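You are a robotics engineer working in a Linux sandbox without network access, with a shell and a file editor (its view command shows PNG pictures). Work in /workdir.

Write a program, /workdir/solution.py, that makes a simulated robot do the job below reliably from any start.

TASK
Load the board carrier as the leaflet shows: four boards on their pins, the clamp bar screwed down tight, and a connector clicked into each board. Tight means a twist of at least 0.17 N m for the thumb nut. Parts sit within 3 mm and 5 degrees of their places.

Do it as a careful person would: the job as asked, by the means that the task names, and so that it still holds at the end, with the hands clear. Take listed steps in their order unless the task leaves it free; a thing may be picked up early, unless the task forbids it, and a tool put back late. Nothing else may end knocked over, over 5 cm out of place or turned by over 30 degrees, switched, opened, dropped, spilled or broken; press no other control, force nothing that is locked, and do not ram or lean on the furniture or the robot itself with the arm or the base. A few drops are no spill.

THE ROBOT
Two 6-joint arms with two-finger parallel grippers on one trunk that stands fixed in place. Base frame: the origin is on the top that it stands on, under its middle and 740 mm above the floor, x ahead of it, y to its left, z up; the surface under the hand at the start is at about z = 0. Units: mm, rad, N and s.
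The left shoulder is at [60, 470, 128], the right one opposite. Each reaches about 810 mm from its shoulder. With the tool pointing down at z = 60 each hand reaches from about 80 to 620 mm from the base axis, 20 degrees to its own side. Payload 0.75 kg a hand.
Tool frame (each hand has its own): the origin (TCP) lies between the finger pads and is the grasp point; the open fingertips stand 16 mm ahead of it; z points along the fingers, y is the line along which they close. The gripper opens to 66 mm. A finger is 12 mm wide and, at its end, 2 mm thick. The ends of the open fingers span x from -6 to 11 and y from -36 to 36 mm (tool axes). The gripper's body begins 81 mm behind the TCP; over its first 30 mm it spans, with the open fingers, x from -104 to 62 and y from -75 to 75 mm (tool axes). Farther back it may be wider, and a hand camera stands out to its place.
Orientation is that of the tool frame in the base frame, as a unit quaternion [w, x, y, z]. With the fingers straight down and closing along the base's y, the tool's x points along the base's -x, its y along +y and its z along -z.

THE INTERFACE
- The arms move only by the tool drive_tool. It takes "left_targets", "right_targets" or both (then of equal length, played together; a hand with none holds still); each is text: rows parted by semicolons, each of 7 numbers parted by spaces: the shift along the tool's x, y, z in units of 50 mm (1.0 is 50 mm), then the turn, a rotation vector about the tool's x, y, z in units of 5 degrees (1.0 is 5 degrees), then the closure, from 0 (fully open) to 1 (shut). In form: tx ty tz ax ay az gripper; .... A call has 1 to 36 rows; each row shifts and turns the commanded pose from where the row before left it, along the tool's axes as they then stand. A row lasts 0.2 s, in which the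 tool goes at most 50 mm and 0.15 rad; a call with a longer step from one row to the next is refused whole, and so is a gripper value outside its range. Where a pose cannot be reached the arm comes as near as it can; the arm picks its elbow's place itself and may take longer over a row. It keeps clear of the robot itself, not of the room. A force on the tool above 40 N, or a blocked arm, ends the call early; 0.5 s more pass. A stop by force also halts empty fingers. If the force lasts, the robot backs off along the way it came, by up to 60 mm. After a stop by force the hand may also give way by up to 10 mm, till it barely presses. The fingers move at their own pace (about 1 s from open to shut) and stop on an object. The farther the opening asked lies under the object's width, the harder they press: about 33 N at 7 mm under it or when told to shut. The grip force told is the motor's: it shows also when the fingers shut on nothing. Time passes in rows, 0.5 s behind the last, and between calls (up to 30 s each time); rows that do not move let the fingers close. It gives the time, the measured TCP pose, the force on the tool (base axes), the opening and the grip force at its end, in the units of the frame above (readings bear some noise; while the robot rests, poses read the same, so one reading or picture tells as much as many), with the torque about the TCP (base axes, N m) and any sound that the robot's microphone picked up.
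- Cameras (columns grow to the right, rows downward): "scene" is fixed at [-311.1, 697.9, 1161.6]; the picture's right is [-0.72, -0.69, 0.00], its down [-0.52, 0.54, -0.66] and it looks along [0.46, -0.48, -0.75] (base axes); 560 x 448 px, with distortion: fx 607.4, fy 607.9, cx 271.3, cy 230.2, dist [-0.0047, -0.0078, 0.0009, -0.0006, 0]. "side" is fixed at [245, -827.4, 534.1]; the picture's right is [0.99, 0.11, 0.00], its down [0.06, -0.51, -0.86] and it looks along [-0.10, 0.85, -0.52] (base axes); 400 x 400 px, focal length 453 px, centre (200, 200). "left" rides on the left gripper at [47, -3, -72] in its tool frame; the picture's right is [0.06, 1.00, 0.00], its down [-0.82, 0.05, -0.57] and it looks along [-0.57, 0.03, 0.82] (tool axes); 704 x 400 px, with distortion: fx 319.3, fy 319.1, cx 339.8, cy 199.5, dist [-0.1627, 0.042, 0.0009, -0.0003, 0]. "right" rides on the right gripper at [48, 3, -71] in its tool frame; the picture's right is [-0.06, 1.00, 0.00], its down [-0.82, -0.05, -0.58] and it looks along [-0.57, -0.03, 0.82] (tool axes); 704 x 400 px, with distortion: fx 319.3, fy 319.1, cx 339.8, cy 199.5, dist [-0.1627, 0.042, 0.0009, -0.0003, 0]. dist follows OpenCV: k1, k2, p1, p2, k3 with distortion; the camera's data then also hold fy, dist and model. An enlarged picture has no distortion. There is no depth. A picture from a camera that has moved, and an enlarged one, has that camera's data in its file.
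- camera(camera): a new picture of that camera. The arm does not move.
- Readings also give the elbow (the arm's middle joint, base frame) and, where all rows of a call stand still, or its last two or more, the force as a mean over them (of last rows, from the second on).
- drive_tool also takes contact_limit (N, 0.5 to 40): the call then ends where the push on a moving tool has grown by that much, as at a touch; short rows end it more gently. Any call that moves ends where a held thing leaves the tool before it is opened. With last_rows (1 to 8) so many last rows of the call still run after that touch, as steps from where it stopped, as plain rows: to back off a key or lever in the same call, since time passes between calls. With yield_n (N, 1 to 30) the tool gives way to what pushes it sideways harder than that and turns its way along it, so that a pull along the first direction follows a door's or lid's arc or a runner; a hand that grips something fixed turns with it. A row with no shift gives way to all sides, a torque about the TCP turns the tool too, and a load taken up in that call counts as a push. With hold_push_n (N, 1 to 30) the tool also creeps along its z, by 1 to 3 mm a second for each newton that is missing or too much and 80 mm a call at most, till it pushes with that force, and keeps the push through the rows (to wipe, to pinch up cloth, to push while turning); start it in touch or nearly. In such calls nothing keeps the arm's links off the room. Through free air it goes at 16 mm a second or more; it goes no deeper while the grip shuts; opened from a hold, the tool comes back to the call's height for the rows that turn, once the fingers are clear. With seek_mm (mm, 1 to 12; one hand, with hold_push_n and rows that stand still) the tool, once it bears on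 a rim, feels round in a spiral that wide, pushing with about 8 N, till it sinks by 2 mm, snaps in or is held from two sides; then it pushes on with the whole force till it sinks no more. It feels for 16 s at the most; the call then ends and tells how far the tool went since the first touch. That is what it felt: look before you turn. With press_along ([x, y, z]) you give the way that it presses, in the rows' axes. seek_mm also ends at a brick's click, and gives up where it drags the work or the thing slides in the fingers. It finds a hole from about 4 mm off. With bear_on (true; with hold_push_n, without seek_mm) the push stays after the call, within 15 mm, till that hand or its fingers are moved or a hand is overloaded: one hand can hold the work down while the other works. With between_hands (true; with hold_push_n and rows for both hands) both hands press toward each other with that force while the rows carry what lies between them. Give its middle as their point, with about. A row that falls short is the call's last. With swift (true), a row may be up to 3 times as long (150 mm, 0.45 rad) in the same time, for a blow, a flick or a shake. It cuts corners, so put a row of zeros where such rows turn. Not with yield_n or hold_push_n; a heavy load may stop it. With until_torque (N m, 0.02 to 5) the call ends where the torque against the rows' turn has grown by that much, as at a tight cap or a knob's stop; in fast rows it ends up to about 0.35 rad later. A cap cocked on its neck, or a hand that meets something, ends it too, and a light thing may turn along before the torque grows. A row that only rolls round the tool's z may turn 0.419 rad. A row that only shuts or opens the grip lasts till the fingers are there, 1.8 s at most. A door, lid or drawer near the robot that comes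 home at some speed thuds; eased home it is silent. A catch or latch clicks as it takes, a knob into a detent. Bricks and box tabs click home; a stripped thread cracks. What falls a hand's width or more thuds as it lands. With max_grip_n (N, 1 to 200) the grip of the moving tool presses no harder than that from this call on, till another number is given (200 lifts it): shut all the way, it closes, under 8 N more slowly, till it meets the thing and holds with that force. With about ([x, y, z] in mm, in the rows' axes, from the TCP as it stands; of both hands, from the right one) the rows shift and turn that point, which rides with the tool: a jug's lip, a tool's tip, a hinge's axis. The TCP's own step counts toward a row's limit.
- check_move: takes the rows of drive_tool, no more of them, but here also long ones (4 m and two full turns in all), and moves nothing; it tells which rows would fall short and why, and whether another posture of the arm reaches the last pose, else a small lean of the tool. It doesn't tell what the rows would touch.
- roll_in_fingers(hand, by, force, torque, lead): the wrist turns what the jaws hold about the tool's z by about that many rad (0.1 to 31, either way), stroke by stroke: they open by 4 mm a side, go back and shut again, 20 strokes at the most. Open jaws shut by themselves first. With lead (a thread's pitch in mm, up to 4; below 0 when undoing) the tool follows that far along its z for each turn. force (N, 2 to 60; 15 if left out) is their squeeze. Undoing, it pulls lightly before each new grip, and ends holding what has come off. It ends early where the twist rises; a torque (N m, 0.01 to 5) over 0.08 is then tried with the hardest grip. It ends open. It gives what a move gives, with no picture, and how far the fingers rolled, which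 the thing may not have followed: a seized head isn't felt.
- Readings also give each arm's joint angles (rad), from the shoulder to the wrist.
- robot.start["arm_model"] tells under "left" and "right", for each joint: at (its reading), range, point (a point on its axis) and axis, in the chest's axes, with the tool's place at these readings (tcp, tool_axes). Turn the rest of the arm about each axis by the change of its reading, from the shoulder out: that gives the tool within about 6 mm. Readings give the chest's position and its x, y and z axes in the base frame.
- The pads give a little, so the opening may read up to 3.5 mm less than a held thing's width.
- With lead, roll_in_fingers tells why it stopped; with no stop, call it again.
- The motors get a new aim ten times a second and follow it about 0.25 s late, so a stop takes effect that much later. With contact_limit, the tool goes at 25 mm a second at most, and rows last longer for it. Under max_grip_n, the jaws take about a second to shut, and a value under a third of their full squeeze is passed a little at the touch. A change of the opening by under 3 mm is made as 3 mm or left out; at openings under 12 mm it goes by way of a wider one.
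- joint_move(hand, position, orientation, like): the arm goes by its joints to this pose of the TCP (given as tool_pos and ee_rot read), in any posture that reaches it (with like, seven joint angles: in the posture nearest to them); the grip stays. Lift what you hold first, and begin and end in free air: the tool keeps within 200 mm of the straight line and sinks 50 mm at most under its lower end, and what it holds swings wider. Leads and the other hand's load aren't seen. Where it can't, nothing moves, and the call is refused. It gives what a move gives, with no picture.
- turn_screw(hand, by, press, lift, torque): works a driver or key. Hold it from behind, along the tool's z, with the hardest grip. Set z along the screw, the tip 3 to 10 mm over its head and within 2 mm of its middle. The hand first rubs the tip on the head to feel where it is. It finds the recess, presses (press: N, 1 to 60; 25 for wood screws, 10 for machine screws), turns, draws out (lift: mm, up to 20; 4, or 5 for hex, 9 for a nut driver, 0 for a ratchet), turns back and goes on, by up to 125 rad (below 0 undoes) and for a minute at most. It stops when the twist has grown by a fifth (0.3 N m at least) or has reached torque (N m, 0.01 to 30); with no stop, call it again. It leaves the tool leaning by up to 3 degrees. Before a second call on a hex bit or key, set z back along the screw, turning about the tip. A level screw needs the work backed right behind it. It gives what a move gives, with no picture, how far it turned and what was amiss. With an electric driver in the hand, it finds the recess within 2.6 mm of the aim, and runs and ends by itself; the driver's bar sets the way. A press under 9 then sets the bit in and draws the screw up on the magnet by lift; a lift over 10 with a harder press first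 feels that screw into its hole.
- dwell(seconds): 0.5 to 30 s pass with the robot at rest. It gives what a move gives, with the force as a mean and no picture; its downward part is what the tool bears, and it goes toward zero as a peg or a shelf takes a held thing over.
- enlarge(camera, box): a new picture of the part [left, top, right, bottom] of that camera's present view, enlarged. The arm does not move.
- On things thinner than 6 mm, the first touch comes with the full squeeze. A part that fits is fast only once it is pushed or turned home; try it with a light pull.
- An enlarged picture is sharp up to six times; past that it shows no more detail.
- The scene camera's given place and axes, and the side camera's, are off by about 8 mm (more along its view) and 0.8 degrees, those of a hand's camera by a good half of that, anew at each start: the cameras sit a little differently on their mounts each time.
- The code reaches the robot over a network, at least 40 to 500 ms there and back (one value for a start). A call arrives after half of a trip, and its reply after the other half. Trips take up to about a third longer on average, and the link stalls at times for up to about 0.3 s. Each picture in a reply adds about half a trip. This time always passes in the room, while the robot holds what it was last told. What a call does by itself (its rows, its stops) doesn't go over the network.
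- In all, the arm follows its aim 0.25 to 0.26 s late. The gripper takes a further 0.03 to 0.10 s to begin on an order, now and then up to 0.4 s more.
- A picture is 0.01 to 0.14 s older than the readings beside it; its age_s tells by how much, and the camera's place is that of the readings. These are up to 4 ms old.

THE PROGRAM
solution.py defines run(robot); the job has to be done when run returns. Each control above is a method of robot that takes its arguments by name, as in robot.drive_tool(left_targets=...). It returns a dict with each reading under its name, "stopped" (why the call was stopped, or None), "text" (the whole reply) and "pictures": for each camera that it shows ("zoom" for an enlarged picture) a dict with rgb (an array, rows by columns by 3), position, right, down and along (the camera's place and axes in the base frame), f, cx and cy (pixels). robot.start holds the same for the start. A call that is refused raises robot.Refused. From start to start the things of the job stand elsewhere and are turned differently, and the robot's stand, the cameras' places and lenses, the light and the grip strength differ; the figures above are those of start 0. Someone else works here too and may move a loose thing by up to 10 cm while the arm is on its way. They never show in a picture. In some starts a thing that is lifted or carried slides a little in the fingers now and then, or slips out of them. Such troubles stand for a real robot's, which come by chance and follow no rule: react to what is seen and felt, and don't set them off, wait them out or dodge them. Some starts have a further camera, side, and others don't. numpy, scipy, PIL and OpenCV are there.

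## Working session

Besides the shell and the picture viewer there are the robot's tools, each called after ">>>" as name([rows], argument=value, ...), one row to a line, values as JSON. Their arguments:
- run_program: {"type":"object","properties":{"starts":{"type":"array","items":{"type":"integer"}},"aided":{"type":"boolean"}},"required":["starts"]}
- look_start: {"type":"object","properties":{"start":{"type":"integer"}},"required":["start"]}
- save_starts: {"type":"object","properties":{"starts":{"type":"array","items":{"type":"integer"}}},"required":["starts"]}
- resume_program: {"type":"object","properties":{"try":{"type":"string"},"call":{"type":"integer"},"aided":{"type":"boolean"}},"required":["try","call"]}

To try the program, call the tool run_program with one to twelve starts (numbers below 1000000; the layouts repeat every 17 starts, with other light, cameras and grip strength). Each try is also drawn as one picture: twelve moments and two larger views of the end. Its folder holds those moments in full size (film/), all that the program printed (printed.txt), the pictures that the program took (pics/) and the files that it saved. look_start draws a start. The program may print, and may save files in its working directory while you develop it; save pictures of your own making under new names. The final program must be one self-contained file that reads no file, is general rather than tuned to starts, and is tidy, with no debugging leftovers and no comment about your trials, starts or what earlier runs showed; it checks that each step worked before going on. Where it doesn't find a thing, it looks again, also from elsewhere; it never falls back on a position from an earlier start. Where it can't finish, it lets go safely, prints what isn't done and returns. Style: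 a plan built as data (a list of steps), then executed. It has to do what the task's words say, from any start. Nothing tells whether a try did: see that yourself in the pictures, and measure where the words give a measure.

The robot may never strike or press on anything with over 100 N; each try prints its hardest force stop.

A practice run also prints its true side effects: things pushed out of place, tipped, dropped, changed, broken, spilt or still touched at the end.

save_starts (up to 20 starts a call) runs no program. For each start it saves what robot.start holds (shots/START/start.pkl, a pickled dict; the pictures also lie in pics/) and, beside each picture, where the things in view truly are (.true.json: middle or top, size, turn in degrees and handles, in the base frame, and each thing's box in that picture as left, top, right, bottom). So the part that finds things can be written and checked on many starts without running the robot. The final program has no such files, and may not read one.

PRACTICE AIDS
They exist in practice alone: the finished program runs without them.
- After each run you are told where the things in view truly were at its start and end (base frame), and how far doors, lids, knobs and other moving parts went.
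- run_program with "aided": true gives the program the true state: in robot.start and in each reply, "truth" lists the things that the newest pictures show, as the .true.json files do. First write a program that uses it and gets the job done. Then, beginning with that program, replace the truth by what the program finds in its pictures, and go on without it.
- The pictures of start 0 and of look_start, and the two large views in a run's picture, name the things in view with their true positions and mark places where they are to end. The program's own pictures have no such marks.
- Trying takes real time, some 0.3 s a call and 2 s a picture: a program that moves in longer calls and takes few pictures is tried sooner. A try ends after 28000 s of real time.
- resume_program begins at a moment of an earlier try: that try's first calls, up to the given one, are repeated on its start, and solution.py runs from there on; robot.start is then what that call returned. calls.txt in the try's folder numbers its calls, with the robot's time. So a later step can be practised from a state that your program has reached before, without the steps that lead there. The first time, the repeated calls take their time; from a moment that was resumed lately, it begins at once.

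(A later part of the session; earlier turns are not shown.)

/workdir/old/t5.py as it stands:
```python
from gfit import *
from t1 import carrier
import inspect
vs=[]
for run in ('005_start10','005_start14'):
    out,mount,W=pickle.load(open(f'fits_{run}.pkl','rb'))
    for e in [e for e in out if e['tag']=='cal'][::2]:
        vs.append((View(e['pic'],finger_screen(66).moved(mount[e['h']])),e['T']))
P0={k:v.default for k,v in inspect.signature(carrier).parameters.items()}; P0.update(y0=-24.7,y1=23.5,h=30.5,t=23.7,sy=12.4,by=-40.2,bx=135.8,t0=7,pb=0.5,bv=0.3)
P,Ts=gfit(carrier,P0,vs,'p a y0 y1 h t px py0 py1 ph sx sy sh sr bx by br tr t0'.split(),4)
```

```bash
cd /workdir; cat src/g_bench.py src/h_map.py src/i_find.py
```

```text
# ---------------------------------------------------------------- the bench: what stands where, and ways through it

def attitude(T):
    """A tool pose's lean from straight down, as a level rotation vector, and its yaw in degrees."""
    axis = np.cross(-UP, T[:3, 2])
    lean = axis * np.arctan2(norm(axis), -T[2, 2]) / max(norm(axis), 1e-9)
    return lean, yaw_of(spin(-lean) @ T[:3, :3] @ DOWNWARD)


def pointing(xyz, yaw=0.0, pitch=0.0):
    """A tool pose with the fingers down; with a pitch they point back, against the camera's look."""
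    return pose(xyz, turn=spin(np.radians(yaw) * UP) @ spin([0, np.radians(pitch), 0]) @ DOWNWARD)


def way_through(places, start, goal, winding):
    """Tool poses, a row apart, through the places; the tool turns between the second and the last but one."""
    (lean0, yaw0), (lean1, yaw1) = attitude(start), attitude(goal)
    sweep = wrap(yaw1 - yaw0) + winding
    turn = np.radians(abs(sweep)) + norm(lean1 - lean0)
    shares = np.r_[0, np.linspace(0, 1, len(places) - 2), 1]
    way = []
    for a, b, share0, share1 in zip(places, places[1:], shares, shares[1:]):
        count = int(np.ceil(max(norm(b - a) / 18, (share1 - share0) * turn / 0.1) - 0.01))
        for part in (np.arange(count) + 1) / max(count, 1):
            share = share0 + part * (share1 - share0)
            lean, yaw = lean0 + share * (lean1 - lean0), yaw0 + share * sweep
            way.append(pose(a + part * (b - a), turn=spin(lean) @ spin(np.radians(yaw) * UP) @ DOWNWARD))
    return way or [goal]


class Bench:
    """The hands, the parts and the fixtures, as far as they are known."""

    def __init__(self, robot):
        self.robot, self.hands = robot, [Hand(robot, "left"), Hand(robot, "right")]
        self.things, self.carrier, self.map = [], None, None
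        self.robot_bulk, self.leaflets = robot_bulk(), leaflet_bulk(900).moved(pose((410, 0, 0)))
        self.grippers = {}

    def other(self, hand):
        return self.hands[hand is self.hands[0]]

    def load(self, hand):
        return next((thing for thing in self.things if thing.parent is hand), None)

    def gripper(self, opening):
        opening = round(opening)
        if opening not in self.grippers:
            shape = gripper_bulk(opening)
            self.grippers[opening] = shape, Bulk(shape)
        return self.grippers[opening]

    def room(self, without=(), hand=None):
        """All that stands in the way: fixtures and parts and, for a given hand, the other one."""
        shape = self.robot_bulk + self.leaflets
        for thing in self.things:
            if thing not in without:
                shape += thing.kind.bulk.moved(thing.T)
        if hand:
            shape += self.gripper(FULL_OPENING)[0].moved(self.other(hand).T)
        return Bulk(shape)

    def is_free(self, place, mm):
        """Whether nothing known stands within so many mm of a place on the bench."""
        return self.room().distance(np.array([[*place[:2], z] for z in (5, 13, 20)]), mm) >= mm

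    @staticmethod
    def gap(room, body, T, most):
        return min(room.gap(body, T, most), apply(T, body.points)[:, 2].min())

    def route(self, hand, goal):
        """A way to the goal within reach and clear of everything: as low and as straight as may be."""
        start, load = hand.T, self.load(hand)
        shape, body = self.gripper(hand.opening)
        if load:
            body = Bulk(shape + load.kind.bulk.moved(load.local))
        room = self.room([load], hand)
        ends = [(T[:3, 3], self.gap(room, body, T, 15) - 2) for T in (start, goal)]
        base, floor = hand.linkage.base, max(start[2, 3], goal[2, 3])

        def above(T, height):
            place = np.r_[T[:2, 3], height]
            while hand.solve(pose(place, turn=T[:3, :3])) is None and norm((place - base)[:2]) > 300:
                place[:2] += 0.03 * (base - place)[:2]
            return place

        def passable(way):
            angles = hand.angles
            for T in way:
                before, angles = angles, hand.solve(T, 0.2)
                if angles is None or np.abs(angles - before).max() > 0.8:
                    return False
            return all(self.gap(room, body, T, 15) >= min(13, *(gap + 0.2 * norm(T[:3, 3] - place)
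                                                                 for place, gap in ends)) for T in way)

        if norm(apart(start, goal)[:2]) > 45:
            floor = max(floor, 90)
        for height in [floor] + [z for z in (90, 120, 160, 210, 260, 320) if z > floor + 10]:
            a, b = above(start, height), above(goal, height)
            middle = (a + b) / 2
            outward = np.r_[(middle - base)[:2], 0] / norm((middle - base)[:2])
            inner = np.r_[base[:2], height] + 330 * outward
            for between, winding in itertools.product(([], [inner], [inner, inner]), (0, 360, -360)):
                way = way_through([start[:3, 3], a, *between, b, goal[:3, 3]], start, goal, winding)
                if passable(way):
                    return way
        raise NoWay(f"no clear way for the {hand.name} hand")

    def travel(self, hand, goal):
        """Take a hand to the goal; the other one makes room first."""
        if abs(self.other(hand).T[1, 3]) < 200 + max(0.0, -np.sign(hand.linkage.base[1]) * goal[1, 3] + 120) \
                and not np.array_equal(goal, self.rest(hand)):
            self.travel(self.other(hand), self.rest(self.other(hand)))
        hand.renew_aim()
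        hand.play([hand.aim_for(T) for T in self.route(hand, goal)])

    def viewpoints(self, hand, point, distance, bearing=None, slants=(30, 42, 18, 52)):
        """Tool poses from which the hand's camera looks at the point, the handiest first."""
        bearing = hand.bearing(point) if bearing is None else bearing
        room, fixtures = self.room([self.load(hand)]), self.robot_bulk + self.leaflets
        for turn, slant in itertools.product((0, -30, 30, -60, 60, -90, 90, -130, 130, 180), slants):
            T = pointing((0, 0, 0), bearing + turn, 20 - slant)
            eye = point - distance * T[:3, :3] @ [-np.sin(np.radians(20)), 0, np.cos(np.radians(20))]
            T[:3, 3] = eye - T[:3, :3] @ hand.mount[:3, 3]
            if (hand.solve(T, 0.45) is not None and self.gap(room, self.gripper(hand.opening)[1], T, 30) >= 30
                    and not fixtures.hides(eye, np.array([point + 30 * UP]))[0]):
                yield T

    def visit(self, hand, goals):
        """Take the hand to the first of the goals that it finds a way to."""
        for goal in itertools.islice(goals, 6):
            try:
                return self.travel(hand, goal)
            except NoWay:
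                continue
        raise NoWay(f"the {hand.name} hand finds no place to look from")

    def sight(self, view, thing, guesses, doubt, reach_mm, grain_mm=0.7, normal=UP, keep=4):
        """Fit a part to a picture, leaving out the edges that the fingers or other parts hide."""
        view.screen = view.fingers
        for other in self.things:
            if other is not thing:
                view.screen += other.kind.bulk.moved(other.T)
        return best_fit(view, thing.kind.shape, guesses, doubt, reach_mm, grain_mm, keep, normal)

    @staticmethod
    def rest(hand):
        return pointing((270, 0.9 * hand.linkage.base[1], 220))


# ---------------------------------------------------------------- a map of the bench, and patterns in it

CELL, MAP_X, MAP_Y = 2.0, (-20, 660), (-720, 720)


def map_points(cells, level=0.0):
    """Base-frame points of map cells given as (column, row)."""
    cells = np.asarray(cells, float)
    return np.stack([MAP_X[0] + CELL * cells[..., 1], MAP_Y[0] + CELL * cells[..., 0],
                     np.full(cells.shape[:-1], level)], -1)


def map_cells(points):
    return (np.asarray(points, float)[..., 1::-1] - [MAP_Y[0], MAP_X[0]]) / CELL


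def ramp(values, zero, one):
    return np.clip((values - zero) / (one - zero), 0, 1).astype(np.float32)


def best_apart(rated, count, mm):
    """The best of some (score, pose) pairs that lie at least so far from each other."""
    kept = []
    for score, T in sorted(rated, key=lambda item: -item[0]):
        if len(kept) < count and all(norm(apart(T, other)[:2]) > mm for _, other in kept):
            kept.append((score, T))
    return kept


class Map:
    """Pictures laid flat on a level over the bench, with colours taken against the bench's own blue.

    Glare hides dark and green things from some places only, so these count if any steep view shows them.
    """

    def __init__(self, views, level):
        points = map_points(np.dstack(np.meshgrid(*(np.arange((b - a) / CELL) for a, b in (MAP_Y, MAP_X)))), level)
        self.dark, self.green, self.pale, self.foreign, merit = np.zeros((5, *points.shape[:2]), np.float32)
        for view in views:
            coarse = view.shows(points[::3, ::3].reshape(-1, 3), 2.5).reshape(points[::3, ::3].shape[:2])
            shown = cv2.erode(coarse.astype(np.uint8), np.ones((3, 3), np.uint8)).repeat(3, 0).repeat(3, 1)
            shown = shown[:len(points), :points.shape[1]] > 0
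            tint = np.log(view.sample(view.rgb, view.project(points)) + 10)
            bare = shown & (tint[..., 2] - tint[..., 0] > 0.15) & (tint[..., 2] > 4.2)
            if bare.sum() < 200:
                continue
            red, green, blue = np.moveaxis(tint - np.median(tint[bare], 0), 2, 0)
            warm, dark = ramp(red - blue, 0.06, 0.22), ramp(green, -0.35, -0.8)
            distance = norm(points - view.eye, 2)
            steepness = shown * (view.eye[2] - level) / distance
            best = steepness / distance ** 2 > merit
            merit = np.maximum(merit, steepness / distance ** 2)
            self.pale[best], self.foreign[best] = (warm * (1 - dark))[best], np.maximum(warm, dark)[best]
            steep = ramp(steepness, 0.55, 0.7)
            self.dark = np.maximum(self.dark, steep * np.maximum(dark, warm * ramp(green, -0.05, -0.35)))
            self.green = np.maximum(self.green, steep * ramp(np.minimum(green - red + 0.3, green - blue), 0.1, 0.25)
                                    * ramp(green - (red + blue) / 2, 0.03, 0.12))
        self.shown = (merit > 0).astype(np.float32)

    def is_bare(self, place, mm):
        """Whether the bench showed bare all round a place."""
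        (left, top), (right, bottom) = (map_cells(place + side * mm).astype(int) for side in (-1, 1))
        return np.maximum(self.foreign, 1 - self.shown)[top:bottom, left:right].mean() < 0.04

    def matches(self, layer, rate, yaws, count, mm):
        """Poses where a pattern suits a layer best; rate judges it by the means over boxes in its own axes."""
        rated, stack = [], np.dstack([layer * self.shown, self.shown])
        for yaw in yaws:
            corners = apply(pose(yaw=-yaw), [[x, y, 0] for x in MAP_X for y in MAP_Y])
            frame = pose(yaw=yaw) @ pose(corners.min(0))
            origin, right, down = map_cells(apply(frame, CELL * np.array([[0, 0, 0], [1, 0, 0], [0, 1, 0]])))
            size = (np.ptp(corners, axis=0)[:2] / CELL).astype(int)
            flat = cv2.warpAffine(stack, np.c_[right - origin, down - origin, origin], size,
                                  flags=cv2.INTER_LINEAR | cv2.WARP_INVERSE_MAP)

            def mean(xs, ys, unseen=0.5):
                box = [max(1, round(np.ptp(span) / CELL)) for span in (xs, ys)]
                sums = cv2.blur(flat, box, borderType=cv2.BORDER_CONSTANT)
                means = (sums[..., 0] + 0.03 * unseen) / (sums[..., 1] + 0.03)
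                return np.roll(means, [-round(np.mean(span) / CELL) for span in (ys, xs)], (0, 1))

            score = rate(mean) * (flat[..., 1] > 0.5)
            for _ in range(count):
                row, column = np.unravel_index(score.argmax(), score.shape)
                rated.append((float(score[row, column]), frame @ pose((CELL * column, CELL * row, 0))))
                cv2.circle(score, (int(column), int(row)), int(mm / CELL), -1, -1)
        return best_apart(rated, count, mm)

    def carriers(self):
        """A dark frame with no dark round it."""
        def rate(mean):
            sides = [mean((-150, 150), s * np.array([34, 54])) - mean((-150, 150), s * np.array([58, 78]))
                     + mean(s * np.array([120, 148]), (-54, 54)) - mean(s * np.array([154, 178]), (-54, 54))
                     for s in (-1, 1)]
            return (sides[0] + sides[1] + np.minimum(*sides)) / 6
        return self.matches(self.dark, rate, range(0, 180, 5), 3, 80)

    def bars(self):
        """A long pale strip, paler than what lies on either side and beyond its ends."""
        def rate(mean):
            ends = sum(mean(s * np.array([115, 143]), (-6, 6)) - np.maximum.reduce(
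                [mean(s * np.array([120, 146]), (11, 21)), mean(s * np.array([120, 146]), (-21, -11)),
                 mean(s * np.array([151, 165]), (-8, 8))]) for s in (-1, 1))
            return (ends + 3 * mean((-143, 143), (-6, 6)) - 3 * np.minimum(
                mean((-143, 143), (24, 34)), mean((-143, 143), (-34, -24)))) / 5
        return self.matches(self.pale, rate, range(0, 180, 3), 3, 40)

    def leaflets(self):
        """The foot of a wide sheet, with bare bench before and beside it."""
        def rate(mean):
            foot = [mean((2, 24), span, 0.7) - mean((-20, -2), span, 0.2) for span in ((-205, -70), (-70, 70), (70, 205))]
            sides = sum(mean((4, 50), s * np.array([185, 208]), 0.7) - mean((4, 50), s * np.array([220, 245]), 0.2)
                        for s in (-1, 1))
            return (sum(foot) + sides + mean((20, 90), (-200, 200), 0.7)) / 6
        return self.matches(self.pale, rate, range(-24, 25, 2), 2, 380)

    def boards(self):
        """Green patches of a board's size."""
        def rate(mean):
            return 2 * mean((-26, 26), (-26, 26), 0) - 1.5 * mean((-38, 38), (-38, 38), 0)
        return self.matches(self.green, rate, (0, 30, 60), 7, 45)

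    def small_parts(self):
        """Spots of a nut's or a connector's size, with mostly bare bench round them."""
        def rate(mean):
            around = np.sort([mean(s * np.array([19, 27]), (-10, 10), 0.3) for s in (-1, 1)]
                             + [mean((-10, 10), s * np.array([19, 27]), 0.3) for s in (-1, 1)], 0)
            return mean((-8, 8), (-8, 8), 0) - 0.5 * around[2] - 0.3 * around[3] - 0.5 * around[1]
        return self.matches(self.foreign, rate, (0, 45), 20, 26)


# ---------------------------------------------------------------- finding the parts, and the arms' own errors

SURVEYS = (((170, 200, 0, 20), (215, 260, 0, 3), (265, 200, 0, -10), (310, 260, 0, -24), (230, 400, -90, 0)),
           ((240, 130, 60, 0), (300, 330, -150, 10), (300, 420, -30, -15), (190, 100, -50, -5)))


def survey(bench, round_number):
    """Pictures of the whole bench from high up, taken with shut fingers."""
    views = []
    for hand in bench.hands:
        side = np.sign(hand.linkage.base[1])
        hand.open_to(0)
        for x, y, yaw, pitch in SURVEYS[round_number % len(SURVEYS)]:
            try:
                bench.travel(hand, pointing((x, side * y, 320), side * yaw, pitch))
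                views.append(hand.snap())
            except NoWay:
                continue
        hand.open_to(FULL_OPENING)
        bench.travel(hand, bench.rest(hand))
    return views


def level_pose(T, level=0.0):
    return pose((T[0, 3], T[1, 3], level), yaw_of(T))


def calibrate(bench, sightings):
    """Choose the joints' offsets so that all pictures show the carrier in one place, flat on the bench.

    Gives how far each sighting then disagrees, in standard deviations.
    """
    def swing(point, mm, degrees):
        lever = np.block([[np.eye(3), np.cross(np.eye(3), point)], [np.zeros((3, 3)), np.eye(3)]])
        return lever @ np.diag(spread(mm, degrees) ** 2) @ lever.T

    measured = []
    for view, camera, (fit, _) in sightings:
        local = inverse(camera) @ fit.T
        noise = (np.linalg.inv(fit.information + np.eye(6) * 1e-3) + swing(inverse(local)[:3, 3], 0.7, 0.1)
                 + swing(25 * UP, 0.3, (0.6, 0.2, 0.1)))
        measured.append((view, local, np.linalg.inv(np.linalg.cholesky(noise))))

    def adopt(values):
        for hand, angles in zip(bench.hands, np.radians(values[:16]).reshape(2, 8)):
            hand.offsets, hand.skew = angles[:6], np.r_[angles[6:], 0]
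        bench.carrier.put(pose((*values[16:18], 0), values[18]))

    def misfit(values):
        adopt(values)
        return np.concatenate([weight @ untwist(inverse(bench.carrier.T) @ view.hand.forward(view.angles)
                                                @ view.hand.mount @ local) for view, local, weight in measured]
                              + [values[:16] / np.tile([0.8, 0.8, 0.8, 3, 3, 3, 0.5, 0.5], 2)])

    start = np.degrees([np.r_[hand.offsets, hand.skew[:2]] for hand in bench.hands]).ravel()
    best = least_squares(misfit, np.r_[start, bench.carrier.T[:2, 3], yaw_of(bench.carrier.T)], loss="soft_l1", f_scale=2)
    adopt(best.x)
    return np.abs(best.fun[:-16]).reshape(-1, 6).max(1)


def sight_carrier(bench, hand, swing, rough):
    """Look across the whole carrier and fit it both ways round; rough means that the hand's error is not known."""
    T = bench.carrier.T
    middle = apply(T, 25 * UP)
    slants = (32, 42, 22, 52) if swing else (22, 32, 42, 52)
    bench.visit(hand, bench.viewpoints(hand, middle, 360, hand.across(T) + swing, slants))
    view = hand.snap(bench.carrier.corners, 55 if rough else 20)
    yaws, heights = (range(-8, 9, 2), (0, -14, 14, -28, 28)) if rough else ((0, -2, 2, -4, 4), (0, -8, 8))
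    fits = []
    for flip in (0, 180):
        guesses = [pose((view.eye - middle) * mm / 360) @ turned(T, flip + yaw) for yaw in yaws for mm in heights]
        fits.append(bench.sight(view, bench.carrier, guesses, spread(30, 4), 60 if rough else 25, 1.8, None))
    return view, view.camera, fits


def calibrate_hand(bench, hand, sightings):
    """Add sightings of the carrier until four by this hand agree; says whether enough of them did."""
    def own():
        return sum(view.hand is hand for view, *_ in sightings)

    for attempt, swing in enumerate((0, 45, -45, 20, -20, 65, -65)):
        if own() == 4 or (attempt == 2 and not sightings):
            break
        try:
            view, camera, fits = sight_carrier(bench, hand, swing, own() == 0)
        except NoWay:
            continue
        if max(fit.found for fit in fits) > 0.5:
            sightings.append((view, camera, fits))
            if sum(fits[1].found - fits[0].found for *_, fits in sightings) > 0:
                bench.carrier.put(turned(bench.carrier.T, 180))
                for *_, fits in sightings:
                    fits.reverse()
            misfits = calibrate(bench, sightings)
            if misfits.max() > 4 and own() > 2:
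                sightings.pop(misfits.argmax())
                calibrate(bench, sightings)
    return own() >= 3


def find_carrier(bench, views):
    """Find the carrier, and from it the error of both arms."""
    leads = [(score, T, hand) for hand in bench.hands
             for score, T in Map([view for view in views if view.hand is hand], 20).carriers()]
    for _, T, first in sorted(leads, key=lambda lead: -lead[0])[:3]:
        bench.carrier = Thing(CARRIER, T)
        bench.things, sightings = [bench.carrier], []
        if all(calibrate_hand(bench, hand, sightings) for hand in (first, bench.other(first))):
            for view in views:
                view.hand.locate(view)
            return
    raise Setback("the carrier was not found")


def find_leaflets(bench, views):
    feet = [T for score, T in Map(views, 0).leaflets() if score > 0.68]
    if feet:
        bench.leaflets = sum((leaflet_bulk(222).moved(T) for T in feet), Shape())


def is_white(view, thing):
    """Whether a connector's body is white; other plugs have the same shape."""
    pixels = view.project(apply(thing.T, [[[x, y, 14] for x in (3, 6, 9) for y in (-3, 0, 3)]]))
    colour = np.median(view.sample(view.rgb, pixels)[0], 0) + 5
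    red, green, blue = np.log(colour / (np.median(view.rgb.reshape(-1, 3), 0) + 5))
    return 0.03 < red - blue < 0.65 and green > -0.15


def inspect(bench, lead, kinds):
    """Take a close look at a place; gives the part of one of the kinds that lies there, or None."""
    place, long = lead[:3, 3], BAR in kinds
    for hand in sorted(bench.hands, key=lambda hand: norm(place - hand.linkage.base)):
        try:
            bench.visit(hand, bench.viewpoints(hand, place + 10 * UP, 330 if long else 230,
                                               hand.across(lead) if long else None))
            break
        except NoWay:
            continue
    else:
        return None
    things, reach = [Thing(kind, level_pose(lead, kind.level)) for kind in kinds], 35 if BOARD in kinds else 20
    view, rated = hand.snap(np.vstack([thing.corners for thing in things]), reach + 4), [(0, None)]
    for thing in things:
        yaws = {BAR: range(-4, 5), NUT: (0,)}.get(thing.kind, range(0, 360, 10))
        fit = bench.sight(view, thing, [turned(thing.T, yaw) for yaw in yaws], spread((reach, reach, 2), (0.7, 0.7, 8)),
                          reach, 0.8 if NUT in kinds else 1.2, keep=6)
        thing.put(level_pose(fit.T, thing.kind.level))
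        if fit.found > 0.42 and fit.length > thing.kind.outline and (thing.kind is not CONNECTOR or is_white(view, thing)):
            rated.append((fit.found, thing))
    return max(rated, key=lambda item: item[0])[1]


NEEDED = {BOARD: 4, BAR: 1, NUT: 2, CONNECTOR: 4}


def missing(bench):
    return [kind for kind, count in NEEDED.items() if sum(thing.kind is kind for thing in bench.things) < count]


def find_parts(bench, views):
    """Follow up what the pictures hint at until no part is missing."""
    low, high = Map(views, 12), Map(views, 22)
    bench.map = low
    for kinds, leads, least in (((BOARD,), low.boards, 0.08), ((BAR,), high.bars, 0.6),
                                ((NUT, CONNECTOR), low.small_parts, 0.5)):
        for score, lead in leads() if set(kinds) & set(missing(bench)) else ():
            if score > least and set(kinds) & set(missing(bench)) and bench.is_free(lead[:3, 3], 10):
                thing = inspect(bench, lead, kinds)
                if thing and thing.kind in missing(bench) and bench.is_free(thing.T[:3, 3], 4):
                    bench.things.append(thing)
```

```bash
cd /workdir; cat src/j_plan.py src/k_skills.py; cat t5.py off.py
```

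```text
# ---------------------------------------------------------------- choosing a hand and a hold

class Seat:
    """Where a part is to go: a pose on another part, or on the bench."""

    def __init__(self, parent, local, upright=False):
        self.parent, self.local, self.upright = parent, local, upright

    @property
    def T(self):
        return self.local if self.parent is None else self.parent.T @ self.local


class Hold:
    """The tool's pose in a part's frame, and the width between the pads."""

    def __init__(self, grip, flip, lean):
        point, axis, self.width, depth = grip
        self.local, self.lean = pointing((0, 0, 0), flip + 90 * (axis == 0), lean), lean
        self.local[:3, 3] = point - depth * self.local[:3, 2]


class Move:
    """One way to carry a part to a seat: which hand, how it holds, and how the part is turned at either end."""

    def __init__(self, price, hand, hold, pick_turn, seat_turn):
        self.price, self.hand, self.hold, self.pick_turn, self.seat_turn = price, hand, hold, pick_turn, seat_turn


def widest_opening(bench, room, T, width):
    """The opening round a part that leaves the most to spare on both sides of the fingers, and that margin."""
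    options = []
    for spare in (8, 5, 3):
        opening = min(width + 2 * spare, FULL_OPENING)
        options.append((min((opening - width) / 2, room.gap(bench.gripper(opening)[1], T, spare)), opening))
        if options[-1][0] >= spare:
            break
    return max(options)[::-1]


def strain(bench, hand, room, T, width):
    """How awkward it is for a hand to hold a part at this tool pose; infinite where it cannot."""
    angles = hand.solve(T, 0.4)
    if angles is None or hand.solve(raised(T, 45), 0.25) is None:
        return np.inf
    margin = widest_opening(bench, room, T, width)[1]
    if margin < 1.2 or room.gap(bench.gripper(width)[1], raised(T, 35), 3) < 3:
        return np.inf
    stretch = max(0.0, 0.95 - (angles[2] - hand.linkage.crook))
    return 6 * stretch ** 2 + 2 * max(0.0, 1 - margin / 4) + 3 * max(0.0, abs(angles[5]) - 2.5) + max(0.0, 0.7 - angles[4])


def moves(bench, thing, start, seat):
    """The ways to carry a part from a pose to a seat, the best first."""
    kind, room, found = thing.kind, bench.room([thing]), []
    for hand, (index, grip), flip in itertools.product(bench.hands, enumerate(kind.grips), (0, 180)):
        for lean in (0,) if seat.upright else (0, 12, -12, 24, -24):
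            hold = Hold(grip, flip, lean)
            price = 0.05 * abs(lean) + 0.3 * index + 0.2 * (flip > 0)
            if (found and price > min(move.price for move in found) + 1) or (flip and 180 in kind.turns):
                continue
            ends = []
            for T in (seat.T, start):
                ends.append(min((strain(bench, hand, room, T @ pose(yaw=turn) @ hold.local, hold.width), turn)
                                for turn in kind.turns))
                if ends[-1][0] == np.inf:
                    break
            else:
                found.append(Move(price + ends[0][0] + ends[1][0], hand, hold, ends[1][1], ends[0][1]))
    return sorted(found, key=lambda move: move.price)


def is_taken(bench, seat):
    return any(thing.parent is seat.parent and norm(apart(thing.T, seat.T)[:2]) < 15 for thing in bench.things)


def stopovers(bench, thing, seat):
    """Places where one hand may leave a part for the other: free pads for a board, else bare bench."""
    if thing.kind is BOARD:
        pads = [Seat(bench.carrier, pose((x, 0, PAD_TOP))) for x in PADS]
        return [pad for pad in pads if not is_taken(bench, pad) and norm(apart(pad.T, seat.T)[:2]) > 15]
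    places = [np.array([x, y, 0.0]) for x in range(110, 400, 20) for y in range(-160, 161, 20)]
    places.sort(key=lambda place: max(norm(place - hand.linkage.base) for hand in bench.hands))
    places = best_apart([(-k, pose(place)) for k, place in enumerate(places)
                         if bench.map.is_bare(place, 28) and bench.is_free(place, 45)], 5, 50)
    return [Seat(None, turned(T, yaw_of(seat.T))) for _, T in places]


def next_leg(bench, thing, seat):
    """The seat that a part goes to next, and the move that takes it there."""
    options = [(move.price, seat, move) for move in moves(bench, thing, thing.T, seat)[:1]]
    if not options or options[0][0] > 3.5:
        for stop in stopovers(bench, thing, seat):
            first = moves(bench, thing, thing.T, stop)
            second = first and moves(bench, thing, stop.T, seat)
            if second:
                options.append((3 + first[0].price + second[0].price, stop, first[0]))
    if not options:
        raise NoWay(f"neither hand can take the {thing.kind.name} to its place")
    return min(options, key=lambda option: option[0])[1:]


# ---------------------------------------------------------------- picking up and putting down

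class Lost(Setback):
    """A part is not where it was thought to be."""


def seen(fit, thing):
    if fit.found < 0.35 or fit.length < 0.3 * min(thing.kind.outline, 500):
        raise Lost(f"the {thing.kind.name} is not seen where it should be")
    return fit.T


def see_resting(bench, view, thing, reach):
    """Bring a resting part's pose up to date from a picture."""
    yaws = (0,) if reach < 4 or thing.kind in (NUT, BAR, CARRIER) else (0, -4, 4)
    guesses = [raised(turned(thing.T, yaw), mm) for yaw in yaws for mm in ((0, -2.5, 2.5) if reach >= 4 else (0,))]
    fit = bench.sight(view, thing, guesses, spread((reach, reach, 2.5), (0.4, 0.4, 3)), reach, 0.6 if reach >= 4 else 0.3)
    thing.put(seen(fit, thing), thing.parent)


def see_held(bench, view, thing, loosely):
    """Find how a part sits in the fingers; it may have slid, or swung about the line between the pads."""
    T = view.tool @ thing.local
    swings = (0, -5, 5, -10, 10) if loosely and thing.kind is not BAR else (0,)
    pivot = view.tool @ pose((0, 0, 10))
    guesses = [pivot @ pose(turn=spin([0, np.radians(swing), 0])) @ inverse(pivot) @ T for swing in swings]
    doubt = spread((2, 0.7, 2), (1.5, 4, 2)) * (1 if loosely else 0.5)
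    across = thing.local[:3, :3].T ** 2
    doubt = np.sqrt(np.r_[across @ doubt[:3] ** 2, across @ doubt[3:] ** 2])
    fit = bench.sight(view, thing, guesses, doubt, 5 if loosely else 2, 0.4 if loosely else 0.3, None)
    thing.local = inverse(view.tool) @ seen(fit, thing)


def check_grip(hand, thing, width):
    if not width - 4.5 < hand.opening < width + 2:
        raise Lost(f"the {thing.kind.name} is not in the {hand.name} hand")


def pick(bench, thing, move):
    hand, hold = move.hand, move.hold

    def goal():
        return thing.T @ pose(yaw=move.pick_turn) @ hold.local

    opening, _ = widest_opening(bench, bench.room([thing]), goal(), hold.width)
    hand.open_to(max(opening, 40))
    bench.travel(hand, raised(goal(), 45))
    see_resting(bench, hand.snap(thing.corners, 14), thing, 12)
    hand.open_to(opening)
    hand.face(goal(), 1)
    hand.glide(raised(goal(), 20), within=1.2)
    see_resting(bench, hand.snap(thing.corners, 4), thing, 3)
    if not hand.glide(goal(), within=0.8):
        raise Setback(f"the {hand.name} hand did not get round the {thing.kind.name}")
    hand.open_to(0)
    check_grip(hand, thing, hold.width)
    thing.put(thing.T @ pose(yaw=move.pick_turn), hand)
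    hand.rise(35)
    check_grip(hand, thing, hold.width)


def seat_surroundings(thing, seat):
    if thing.kind is BAR:
        return np.vstack([thing.corners, seat.parent.corners])
    wide = {BOARD: 50, NUT: 30, CONNECTOR: 24}[thing.kind]
    return np.vstack([thing.corners, apply(seat.T, block((-wide, wide), (-wide, wide), (-3, 0)))])


def line_up(bench, thing, seat, move):
    """Bring a held part to just over its seat, by pictures that show both."""
    hand, kind = move.hand, thing.kind
    target = Seat(seat.parent, seat.local @ pose(yaw=move.seat_turn))

    def goal(height):
        return raised(target.T, kind.entry + height) @ inverse(thing.local)

    def look(first):
        check_grip(hand, thing, move.hold.width)
        view = hand.snap(seat_surroundings(thing, seat), 4)
        see_held(bench, view, thing, first)
        if seat.parent:
            see_resting(bench, view, seat.parent, 12 if first else 3)

    bench.travel(hand, goal(25))
    look(True)
    for attempt in range(4):
        hand.face(goal(0), (0.5, 0.5, 0.15) if kind is BAR else (1, 1, 0.5))
        hand.glide(goal(2.5), thing.local[:3, 3], 0.3)
        look(False)
        feet = apart_at_feet(thing, target)
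        print('   line up', attempt, round(feet, 2), apart(target.T, thing.T) * DEG)
        if feet < 0.6:
            break
        if attempt < 3:
            hand.rise(7)
    return target


def apart_at_feet(thing, seat):
    """How far aside of their places the holes or corners of a part lie, at the most."""
    feet = {BOARD: PINS, BAR: ((-132, 0), (132, 0)), NUT: ((0, 0),), CONNECTOR: ((-12, 0), (12, 0))}[thing.kind]
    feet = np.c_[feet, np.zeros(len(feet))]
    return norm((apply(thing.T, feet) - apply(seat.T, feet))[:, :2], 1).max()


def height_over(thing, seat):
    return thing.T[2, 3] - seat.T[2, 3]


def lower(hand, thing, seat):
    """Let a part down till it bears; says how high over its seat it stopped."""
    pushed = 0.0
    for _ in range(14):
        height = height_over(thing, seat)
        step = np.clip(0.6 * height + 1, 1.5, 5)
        aside = apart(thing.T, seat.T)[:2] * (0.6 if pushed < 1 else 0)
        hand.shift(np.r_[aside, -step], 1.0)
        sunk = height - height_over(thing, seat)
        pushed = max(0.0, pushed + step - sunk) if sunk < 0.5 else 0.0
        print('      lower', round(step, 1), round(sunk, 2), (apart(seat.T, thing.T) * DEG).round(2), hand.reply[hand.name + '_wrist_force'])
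        if pushed > 4 or height_over(thing, seat) < -1.5:
            break
    return height_over(thing, seat)


def let_go(bench, thing, seat, move):
    hand = move.hand
    opening, _ = widest_opening(bench, bench.room([thing]), hand.T, move.hold.width)
    hand.open_to(opening)
    thing.put(seat.T, seat.parent)
    hand.rise(38)


def put(bench, thing, seat, move):
    hand = move.hand
    target = line_up(bench, thing, seat, move)
    lower(hand, thing, target)
    let_go(bench, thing, target, move)
    view = hand.snap(seat_surroundings(thing, seat), 4)
    if seat.parent:
        see_resting(bench, view, seat.parent, 3)
    see_resting(bench, view, thing, 4)
    print('   seated', apart(target.T, thing.T) * DEG)
from off import *
KN={'board carrier':CARRIER,'sensor board':BOARD,'clamp bar':BAR,'thumb nut':NUT,'sensor connector':CONNECTOR}
LEAF={0:(559,0,0),8:(618,-116,0)}
def mk(i):
    class R: start=pickle.load(open(f'shots/{i}/start.pkl','rb'))
    b=Bench(R); tr=truth(i); feet=[]; occ=[]
    for t in tr:
        T=pose((*t['centre'][:2],0),t['yaw'])
        if t['name'] in KN:
            k=KN[t['name']]; th=Thing(k,raised(T,k.level)); b.things.append(th)
            if k is CARRIER: b.carrier=th
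        if 'leaflet' in t['name']: feet.append(turned(T,90)@pose((-96,0,0)))
        occ.append((T,np.array(t['size'][:2])/2))
    if i in LEAF: feet.append(pose(LEAF[i])@pose((-96,0,0)))
    b.leaflets=sum((leaflet_bulk(222).moved(T) for T in feet),Shape())
    class M:
        def is_bare(s,p,mm): return all(np.any(np.abs(apply(inverse(T),p)[:2])>h+mm) for T,h in occ)
    b.map=M(); return b
if __name__=='__main__':
  for i in range(17):
    b=mk(i); t=time.time(); out=[]; of=lambda k:[x for x in b.things if x.kind is k and x.parent is None]
    n=[len(of(k)) for k in (BOARD,BAR,NUT,CONNECTOR)]
    def do(k,seat):
        if not of(k): out.append('none'); return
        th=min(of(k),key=lambda x:norm(apart(x.T,seat.T)[:2]))
        s=k.name[:3]
        for _ in range(3):
            try: st,m=next_leg(b,th,seat)
            except NoWay: s+=':NOWAY'; th.put(seat.T,seat.parent); break
            s+=f':{m.hand.name[0]}{m.hold.width}/{m.hold.lean}/{m.price:.1f}'; th.put(st.T,st.parent)
            if st is seat: break
        out.append(s); return th
    bs=[do(BOARD,s) for s in sorted([Seat(b.carrier,pose((x,0,PAD_TOP))) for x in PADS],key=lambda s:s.T[1,3])]
    do(BAR,Seat(b.carrier,pose((0,12,42))))
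    for x,y in STUDS: do(NUT,Seat(b.carrier,pose((x,y,52)),True))
    for bd in bs:
        if bd: do(CONNECTOR,Seat(bd,pose(SOCKET)))
    print(i,n,' '.join(out),round(time.time()-t))
from dev import *
def truth(i): 
    d={}
    for f in glob.glob(f'/workdir/shots/{i%17}/pics/*.true.json'):
        for t in json.load(open(f))['things']: d[(t['name'],tuple(t['centre']))]=t
    return list(d.values())
def load(run):
    D=pickle.load(open(f'/workdir/runs/{run}/log.pkl','rb'))
    class R: start=D['start']
    b=Bench(R); vs=[]
    for d in D['views']:
        v=View.__new__(View); v.__dict__.update(d); v.rgb=v.rgb.astype(np.float32); v.tone=cv2.GaussianBlur(np.sqrt(v.rgb+12)*16,(0,0),0.7); v.hand=b.hands[d['hand']=='right']; v.hand.locate(v); vs.append(v)
    return b,vs
def mapim(m): return (np.clip(np.exp(m.tint)*[110,140,170],0,255)[::-1,::-1,::-1]*m.shown[::-1,::-1,None]).astype(np.uint8).copy()
RUNS=sorted(os.path.basename(r) for r in glob.glob('/workdir/runs/013_*'))
```

```bash
cd /workdir; cat runs/017_start22/log.txt | cut -c1-220
```

```text
missing [] 179.88096117973328
  vs truth carrier [2.3 3.3] 1.0
  vs truth board [-4.7  8.3] 1.4
  vs truth board [-3.8  8.5] 1.4
  vs truth board [-4.6  7.1] 1.4
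  vs truth board [-3.4  7.3] 1.3
  vs truth bar [-1.2  9.2] -178.7
  vs truth nut [2.3 3.3] -114.0
  vs truth nut [2.3 1.8] 32.7
  vs truth connector [1.7 4.2] 1.3
  vs truth connector [-0.2  5.5] 0.8
  vs truth connector [1.8 2.5] 1.4
  vs truth connector [4.8 2.6] 1.6
== board left 54 0 74
  0 see_resti l board f=0.74 L=808 at [317.4 277.1  10.4] yaw -97.6 tilt 0.2 d [-0.3 -0.2 -1.6  0.   0.2  0. ] 0.2s
  1 see_resti l board f=0.75 L=788 at [317.1 277.2  10.7] yaw -97.7 tilt 0.2 d [-0.2  0.1  0.3 -0.   0.1 -0.1] 0.1s
  2 see_held l board f=0.66 L=739 at [211.3 -48.8  58.4] yaw 108.2 tilt 0.8 d [-0.7  0.5  0.4  0.  -0.  -0.2] 0.2s
  3 see_resti l carri f=0.71 L=727 at [180.7  35.3  -0.1] yaw 107.8 tilt 0.4 d [-1.7  0.  -0.1 -0.3  0.3 -0.2] 0.1s
  4 see_held l board f=0.69 L=743 at [208.2 -49.8  40.2] yaw 107.8 tilt 1.3 d [-0.   0.   0.   0.1 -0.1 -0. ] 0.1s
  5 see_resti l carri f=0.70 L=717 at [180.7  35.5  -0.3] yaw 107.8 tilt 0.4 d [-0.   0.2 -0.2 -0.  -0.   0. ] 0.1s
   line up 0 0.38 [-0.26 -0.27  8.68  1.46 -0.23 -0.02]
      lower 5.0 3.43 [ 1.09 -0.87  5.25  1.42 -0.24 -0.08] [-0.8, 2.6, 1.2]
      lower 4.2 4.0 [ 0.12 -0.63  1.25  1.38 -0.25 -0.01] [-1.0, 0.0, 6.6]
      lower 1.8 0.08 [ 0.12 -0.62  1.18  1.38 -0.25 -0.01] [-0.9, 1.3, 7.2]
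      lower 1.7 0.5 [ 0.16 -0.8   0.68  1.29 -0.28 -0.01] [-0.2, 1.0, 8.4]
      lower 1.5 0.05 [ 0.06 -0.94  0.64  1.27 -0.28 -0.03] [-0.2, 2.0, 11.1]
  6 see_resti l carri f=0.75 L=680 at [181.1  34.9  -0.1] yaw 107.9 tilt 0.5 d [ 0.4 -0.6  0.2 -0.1  0.   0. ] 0.1s
  7 see_resti l board f=0.74 L=805 at [209.2 -50.8  32.6] yaw 108.0 tilt 0.5 d [ 0.3 -0.2  0.3 -0.2 -0.1  0.1] 0.1s
   seated [ 0.33 -0.25  0.34 -0.17 -0.12  0.13]
[{'name': 'sensor board', 'centre': [206.0, -55.0, 37.0], 'size': [44.0, 54.0, 11.0], 'yaw': 107.0, 'tilt': 0, 'foot_top_z': [32.0, 43.0]}]
== board left 44 0 111
  8 see_resti l board f=0.69 L=817 at [401.1 270.5   9.3] yaw -91.7 tilt 0.3 d [-0.   0.  -2.7 -0.2  0.2 -0. ] 0.1s
  9 see_resti l board f=0.77 L=807 at [400.6 270.3   9.6] yaw -91.7 tilt 0.3 d [-0.5 -0.2  0.2  0.   0.  -0. ] 0.1s
 10 see_held l board f=0.67 L=738 at [194.5   9.2  61. ] yaw 108.5 tilt 1.1 d [ 0.1 -0.   0.5  0.5  0.   0.2] 0.1s
 11 see_resti l carri f=0.78 L=1258 at [180.7  35.2   1.1] yaw 107.8 tilt 1.2 d [-0.4  0.3  1.2 -0.4  0.6 -0.1] 0.1s
 12 see_held l board f=0.66 L=742 at [191.3   6.   48.5] yaw 107.5 tilt 1.1 d [-0.   0.   0.1 -0.1  0.2 -0. ] 0.1s
 13 see_resti l carri f=0.73 L=770 at [181.1  35.6   0.5] yaw 107.8 tilt 0.2 d [ 0.5  0.3 -0.6  0.5 -1.   0. ] 0.1s
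   line up 0 1.58 [ 0.17 -1.43 15.85  0.18  1.18 -0.31]
 14 see_held l board f=0.66 L=749 at [191.3   7.8  40.7] yaw 107.9 tilt 0.9 d [-0. -0.  0.  0. -0. -0.] 0.1s
 15 see_resti l carri f=0.77 L=728 at [181.1  35.7   0.4] yaw 107.8 tilt 0.5 d [-0.1  0.2 -0.1 -0.1 -0.3 -0. ] 0.1s
   line up 1 0.51 [ 0.43 -0.28  8.3  -0.76  0.42  0.06]
      lower 5.0 -0.07 [ 1.03 -1.93  8.37 -1.23  0.28  0.06] [-1.3, -0.3, 1.6]
 16 see_resti l carri f=0.82 L=929 at [181.3  35.7   0.3] yaw 107.8 tilt 0.3 d [ 0.2 -0.1 -0.1  0.1  0.2  0.1] 0.1s
 17 see_resti l board f=0.45 L=811 at [191.9   5.4  36. ] yaw 107.2 tilt 0.2 d [ 1.6 -1.9  3.4  0.1 -0.  -0.6] 0.1s
   seated [ 1.58 -1.86  3.44  0.1  -0.   -0.63]
[{'name': 'sensor board', 'centre': [190.0, 1.0, 41.0], 'size': [44.0, 54.0, 11.0], 'yaw': 107.0, 'tilt': 7, 'foot_top_z': [32.0, 51.0]}]
== board left 44 0 173
 18 see_resti l board f=0.72 L=818 at [323.  350.9  10.2] yaw -92.7 tilt 0.3 d [-0.4 -0.2 -1.8 -0.2  0.2 -0.1] 0.1s
 19 see_resti l board f=0.78 L=806 at [322.8 350.9  10.4] yaw -92.6 tilt 0.3 d [-0.2  0.   0.2  0.1  0.1  0. ] 0.1s
 20 see_held l board f=0.70 L=709 at [179.3  64.7  60.3] yaw 108.1 tilt 3.2 d [ 0.7 -0.1 -0.6  0.6 -3.  -0.2] 0.1s
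 21 see_resti l carri f=0.77 L=1508 at [179.9  35.2   1.9] yaw 107.8 tilt 2.0 d [-1.3 -0.5  1.6 -0.6  2.  -0. ] 0.1s
 22 see_held l board f=0.69 L=709 at [172.7  65.7  40.4] yaw 107.5 tilt 1.8 d [-0.  -0.  -0.  -0.   0.1  0. ] 0.1s
 23 see_resti l carri f=0.62 L=894 at [179.7  34.7   2.1] yaw 107.8 tilt 2.9 d [-0.3 -0.5  0.2  0.   1.  -0. ] 0.1s
   line up 0 1.42 [ 0.33  1.35  6.48  0.26 -1.03 -0.23]
 24 see_held l board f=0.72 L=709 at [172.5  64.5  41.2] yaw 107.9 tilt 3.1 d [-0. -0. -0. -0.  0.  0.] 0.1s
 25 see_resti l carri f=0.62 L=857 at [179.2  35.5   1.7] yaw 108.0 tilt 3.1 d [-0.4  0.7 -0.4 -0.3  0.1  0.2] 0.1s
   line up 1 0.8 [ 0.47 -0.63  7.86 -0.74 -0.36 -0.01]
 26 see_held l board f=0.70 L=719 at [171.7  64.6  40.5] yaw 107.8 tilt 3.2 d [-0. -0. -0. -0. -0.  0.] 0.1s
 27 see_resti l carri f=0.64 L=798 at [179.3  35.2   1.5] yaw 108.0 tilt 3.0 d [ 0.1 -0.2 -0.2 -0.  -0.2  0. ] 0.1s
   line up 2 0.58 [-0.48 -0.11  7.41 -0.96 -0.25 -0.26]
      lower 5.0 1.25 [-0.26 -0.44  6.16 -1.2  -0.36 -0.21] [1.0, -0.7, 1.2]
      lower 4.7 5.15 [-0.5  -0.49  1.01 -1.19 -0.3  -0.49] [0.1, -0.8, 1.7]
      lower 1.6 0.33 [-0.58 -0.4   0.68 -1.25 -0.24 -0.39] [-1.3, 0.5, 6.9]
      lower 1.5 0.38 [-0.58 -0.35  0.3  -1.31 -0.27 -0.38] [0.0, 0.2, 8.9]
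      lower 1.5 0.18 [-0.53 -0.35  0.13 -1.3  -0.27 -0.37] [-1.0, 2.0, 8.2]
      lower 1.5 0.63 [-0.3  -0.4  -0.5  -1.38 -0.28 -0.3 ] [-0.8, 2.6, 13.8]
      lower 1.5 0.25 [-0.44 -0.39 -0.75 -1.46 -0.22 -0.21] [-0.6, 2.8, 13.1]
      lower 1.5 0.15 [-0.43 -0.49 -0.9  -1.49 -0.24 -0.27] [-1.6, 5.2, 19.2]
      lower 1.5 0.14 [-0.44 -0.46 -1.04 -1.55 -0.26 -0.26] [-2.7, 6.4, 21.2]
      lower 1.5 -0.07 [-0.47 -0.37 -0.97 -1.65 -0.26 -0.2 ] [-1.9, 8.0, 21.5]
 28 see_resti l carri f=0.52 L=760 at [179.8  35.6   1.2] yaw 108.0 tilt 2.7 d [ 0.4  0.4 -0.4  0.1 -0.2  0. ] 0.1s
 29 see_resti l board f=0.66 L=808 at [171.5  64.8  32.3] yaw 106.9 tilt 1.8 d [-0.4  0.1 -0.8  0.3 -0.8 -1.1] 0.1s
   seated [-0.35  0.1  -0.83  0.29 -0.82 -1.14]
[{'name': 'sensor board', 'centre': [171.0, 61.0, 37.0], 'size': [44.0, 54.0, 11.0], 'yaw': 106.0, 'tilt': 0, 'foot_top_z': [32.0, 43.0]}]
== board left 54 0 267
 30 see_resti l board f=0.74 L=804 at [407.  344.6   9.3] yaw -95.7 tilt 0.2 d [-0.3  0.3 -2.7  0.2  0.2 -0.1] 0.1s
 31 see_resti l board f=0.77 L=788 at [406.9 344.6   9.6] yaw -95.7 tilt 0.3 d [-0.1 -0.   0.3 -0.1  0.1 -0. ] 0.1s
 32 see_held l board f=0.66 L=741 at [159.5 124.5  61.4] yaw 108.5 tilt 2.3 d [ 0.1  0.1  0.   0.2 -0.4  0.3] 0.1s
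 33 see_resti l carri f=0.55 L=515 at [179.6  35.3   1.7] yaw 107.7 tilt 2.1 d [-0.2 -0.3  0.6 -0.  -0.7 -0.3] 0.1s
 34 see_held l board f=0.68 L=741 at [153.1 122.5  40.6] yaw 107.4 tilt 2.2 d [ 0.   0.   0.1 -0.1  0.  -0. ] 0.1s
 35 see_resti l carri f=0.50 L=468 at [179.7  35.3   1.1] yaw 107.7 tilt 2.0 d [ 0.1 -0.  -0.6  0.4  0.   0. ] 0.1s
   line up 0 0.56 [-0.15  0.53  7.93 -0.02  0.14 -0.32]
      lower 5.0 2.34 [ 0.25 -0.64  5.59 -0.43  0.   -0.41] [-0.2, -0.7, 1.2]
      lower 4.4 4.74 [-0.38 -0.36  0.86 -0.35  0.16 -0.29] [0.1, 0.9, 6.2]
      lower 1.5 0.14 [-0.36 -0.47  0.72 -0.38  0.15 -0.29] [-1.8, 0.5, 11.1]
      lower 1.5 0.13 [-0.32 -0.63  0.59 -0.45  0.13 -0.29] [0.0, 0.8, 11.6]
      lower 1.5 0.28 [-0.35 -0.49  0.3  -0.49  0.12 -0.29] [-1.3, 3.8, 12.8]
      lower 1.5 0.57 [-0.28 -0.59 -0.27 -0.46  0.12 -0.28] [-2.4, 4.3, 13.3]
      lower 1.5 0.42 [-0.5  -1.1  -0.69 -0.65  0.04 -0.35] [-1.0, 2.7, 13.4]
      lower 1.5 0.11 [-0.58 -0.83 -0.8  -0.78  0.   -0.35] [-1.6, 3.9, 18.3]
      lower 1.5 0.15 [-0.34 -0.71 -0.95 -0.85 -0.   -0.39] [-2.6, 6.5, 22.5]
      lower 1.5 0.12 [-0.3  -0.93 -1.07 -0.92 -0.02 -0.39] [-3.3, 6.9, 23.1]
 36 see_resti l carri f=0.53 L=480 at [180.8  35.3   0.5] yaw 107.9 tilt 1.7 d [ 1.1  0.  -0.7  0.2 -0.3  0.2] 0.1s
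 37 see_resti l board f=0.73 L=830 at [153.6 121.1  32.9] yaw 107.8 tilt 0.9 d [-0.4 -0.2  0.4 -0.1 -1.  -0.1] 0.1s
   seated [-0.35 -0.16  0.4  -0.06 -1.01 -0.11]
[{'name': 'sensor board', 'centre': [154.0, 118.0, 37.0], 'size': [44.0, 54.0, 11.0], 'yaw': 107.0, 'tilt': 0, 'foot_top_z': [32.0, 43.0]}]
== bar left 16 0 333
 38 see_resti l bar f=0.96 L=335 at [435.5  70.   10.6] yaw 92.2 tilt 0.0 d [ 1.8  0.8 -1.4 -0.   0.  -0.1] 0.1s
 39 see_resti l bar f=0.94 L=321 at [435.5  69.5  10. ] yaw 92.2 tilt 0.1 d [-0.  -0.6 -0.6 -0.1  0.  -0. ] 0.1s
 40 see_held l bar f=0.80 L=299 at [176.9  34.7  72.7] yaw -72.3 tilt 2.2 d [-0.  -0.1  0.1 -0.8 -0.2  0.1] 0.1s
 41 see_resti l carri f=0.51 L=381 at [181.1  33.9   0.2] yaw 107.7 tilt 1.4 d [ 0.3 -1.4 -0.2  0.2 -0.3 -0.2] 0.1s
 42 see_held l bar f=0.85 L=299 at [170.4  31.2  61.8] yaw -72.9 tilt 1.5 d [ 0.  -0.1  0.1  0.9  0.3  0.1] 0.1s
 43 see_resti l carri f=0.55 L=341 at [180.8  34.1  -0.3] yaw 107.8 tilt 1.3 d [-0.3  0.2 -0.6  0.1 -0.1  0.1] 0.1s
   line up 0 1.69 [ 0.13 -0.08 21.53 -0.42  0.04 -0.69]
 44 see_held l bar f=0.81 L=296 at [170.2  30.8  62.1] yaw -72.6 tilt 1.3 d [ 0.  -0.1  0.1  0.9  0.3  0. ] 0.1s
 45 see_resti l carri f=0.55 L=355 at [180.4  34.9  -0.1] yaw 107.7 tilt 0.9 d [-0.4  0.8  0.3 -0.1 -0.4 -0.1] 0.1s
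   line up 1 1.61 [ 0.74 -0.95 21.41 -0.15  0.29 -0.31]
 46 see_held l bar f=0.85 L=294 at [169.5  32.1  60.5] yaw -72.2 tilt 0.4 d [ 0.  -0.1 -0.2  0.5  0.2  0. ] 0.1s
 47 see_resti l carri f=0.62 L=357 at [181.3  33.1  -0.1] yaw 107.8 tilt 0.8 d [ 0.9 -1.8  0.   0.4 -0.1  0.1] 0.1s
   line up 2 2.78 [-1.27  2.44 19.45  0.05 -0.49 -0.07]
 48 see_held l bar f=0.83 L=294 at [170.9  28.3  60.3] yaw -72.4 tilt 1.3 d [-0.2  0.6 -0.1  0.4  0.1  0.2] 0.1s
 49 see_resti l carri f=0.59 L=334 at [181.6  32.3  -0.3] yaw 107.9 tilt 0.7 d [ 0.3 -0.8 -0.2  0.3 -0.1  0.1] 0.1s
   line up 3 1.07 [ 0.22 -0.54 19.83  0.22  0.4  -0.37]
      lower 5.0 0.1 [ 0.23 -0.63 19.73  0.16  0.39 -0.37] [-2.3, 4.5, 1.8]
 50 see_resti l carri f=0.57 L=632 at [181.7  32.7  -0. ] yaw 107.9 tilt 0.6 d [ 0.1  0.4  0.2  0.1 -0.1  0. ] 0.1s
 51 see_resti l bar f=0.87 L=309 at [169.9  29.7  46.7] yaw -72.2 tilt 0.6 d [-0.8  1.   5.7 -0.  -0.  -0.1] 0.1s
   seated [-0.78  1.    5.67 -0.04 -0.03 -0.11]
[{'name': 'clamp bar', 'centre': [169.0, 28.0, 50.0], 'size': [290.0, 16.0, 10.0], 'yaw': -73.0, 'tilt': 11, 'foot_top_z': [43.0, 57.0]}]
982.9833962917328
```

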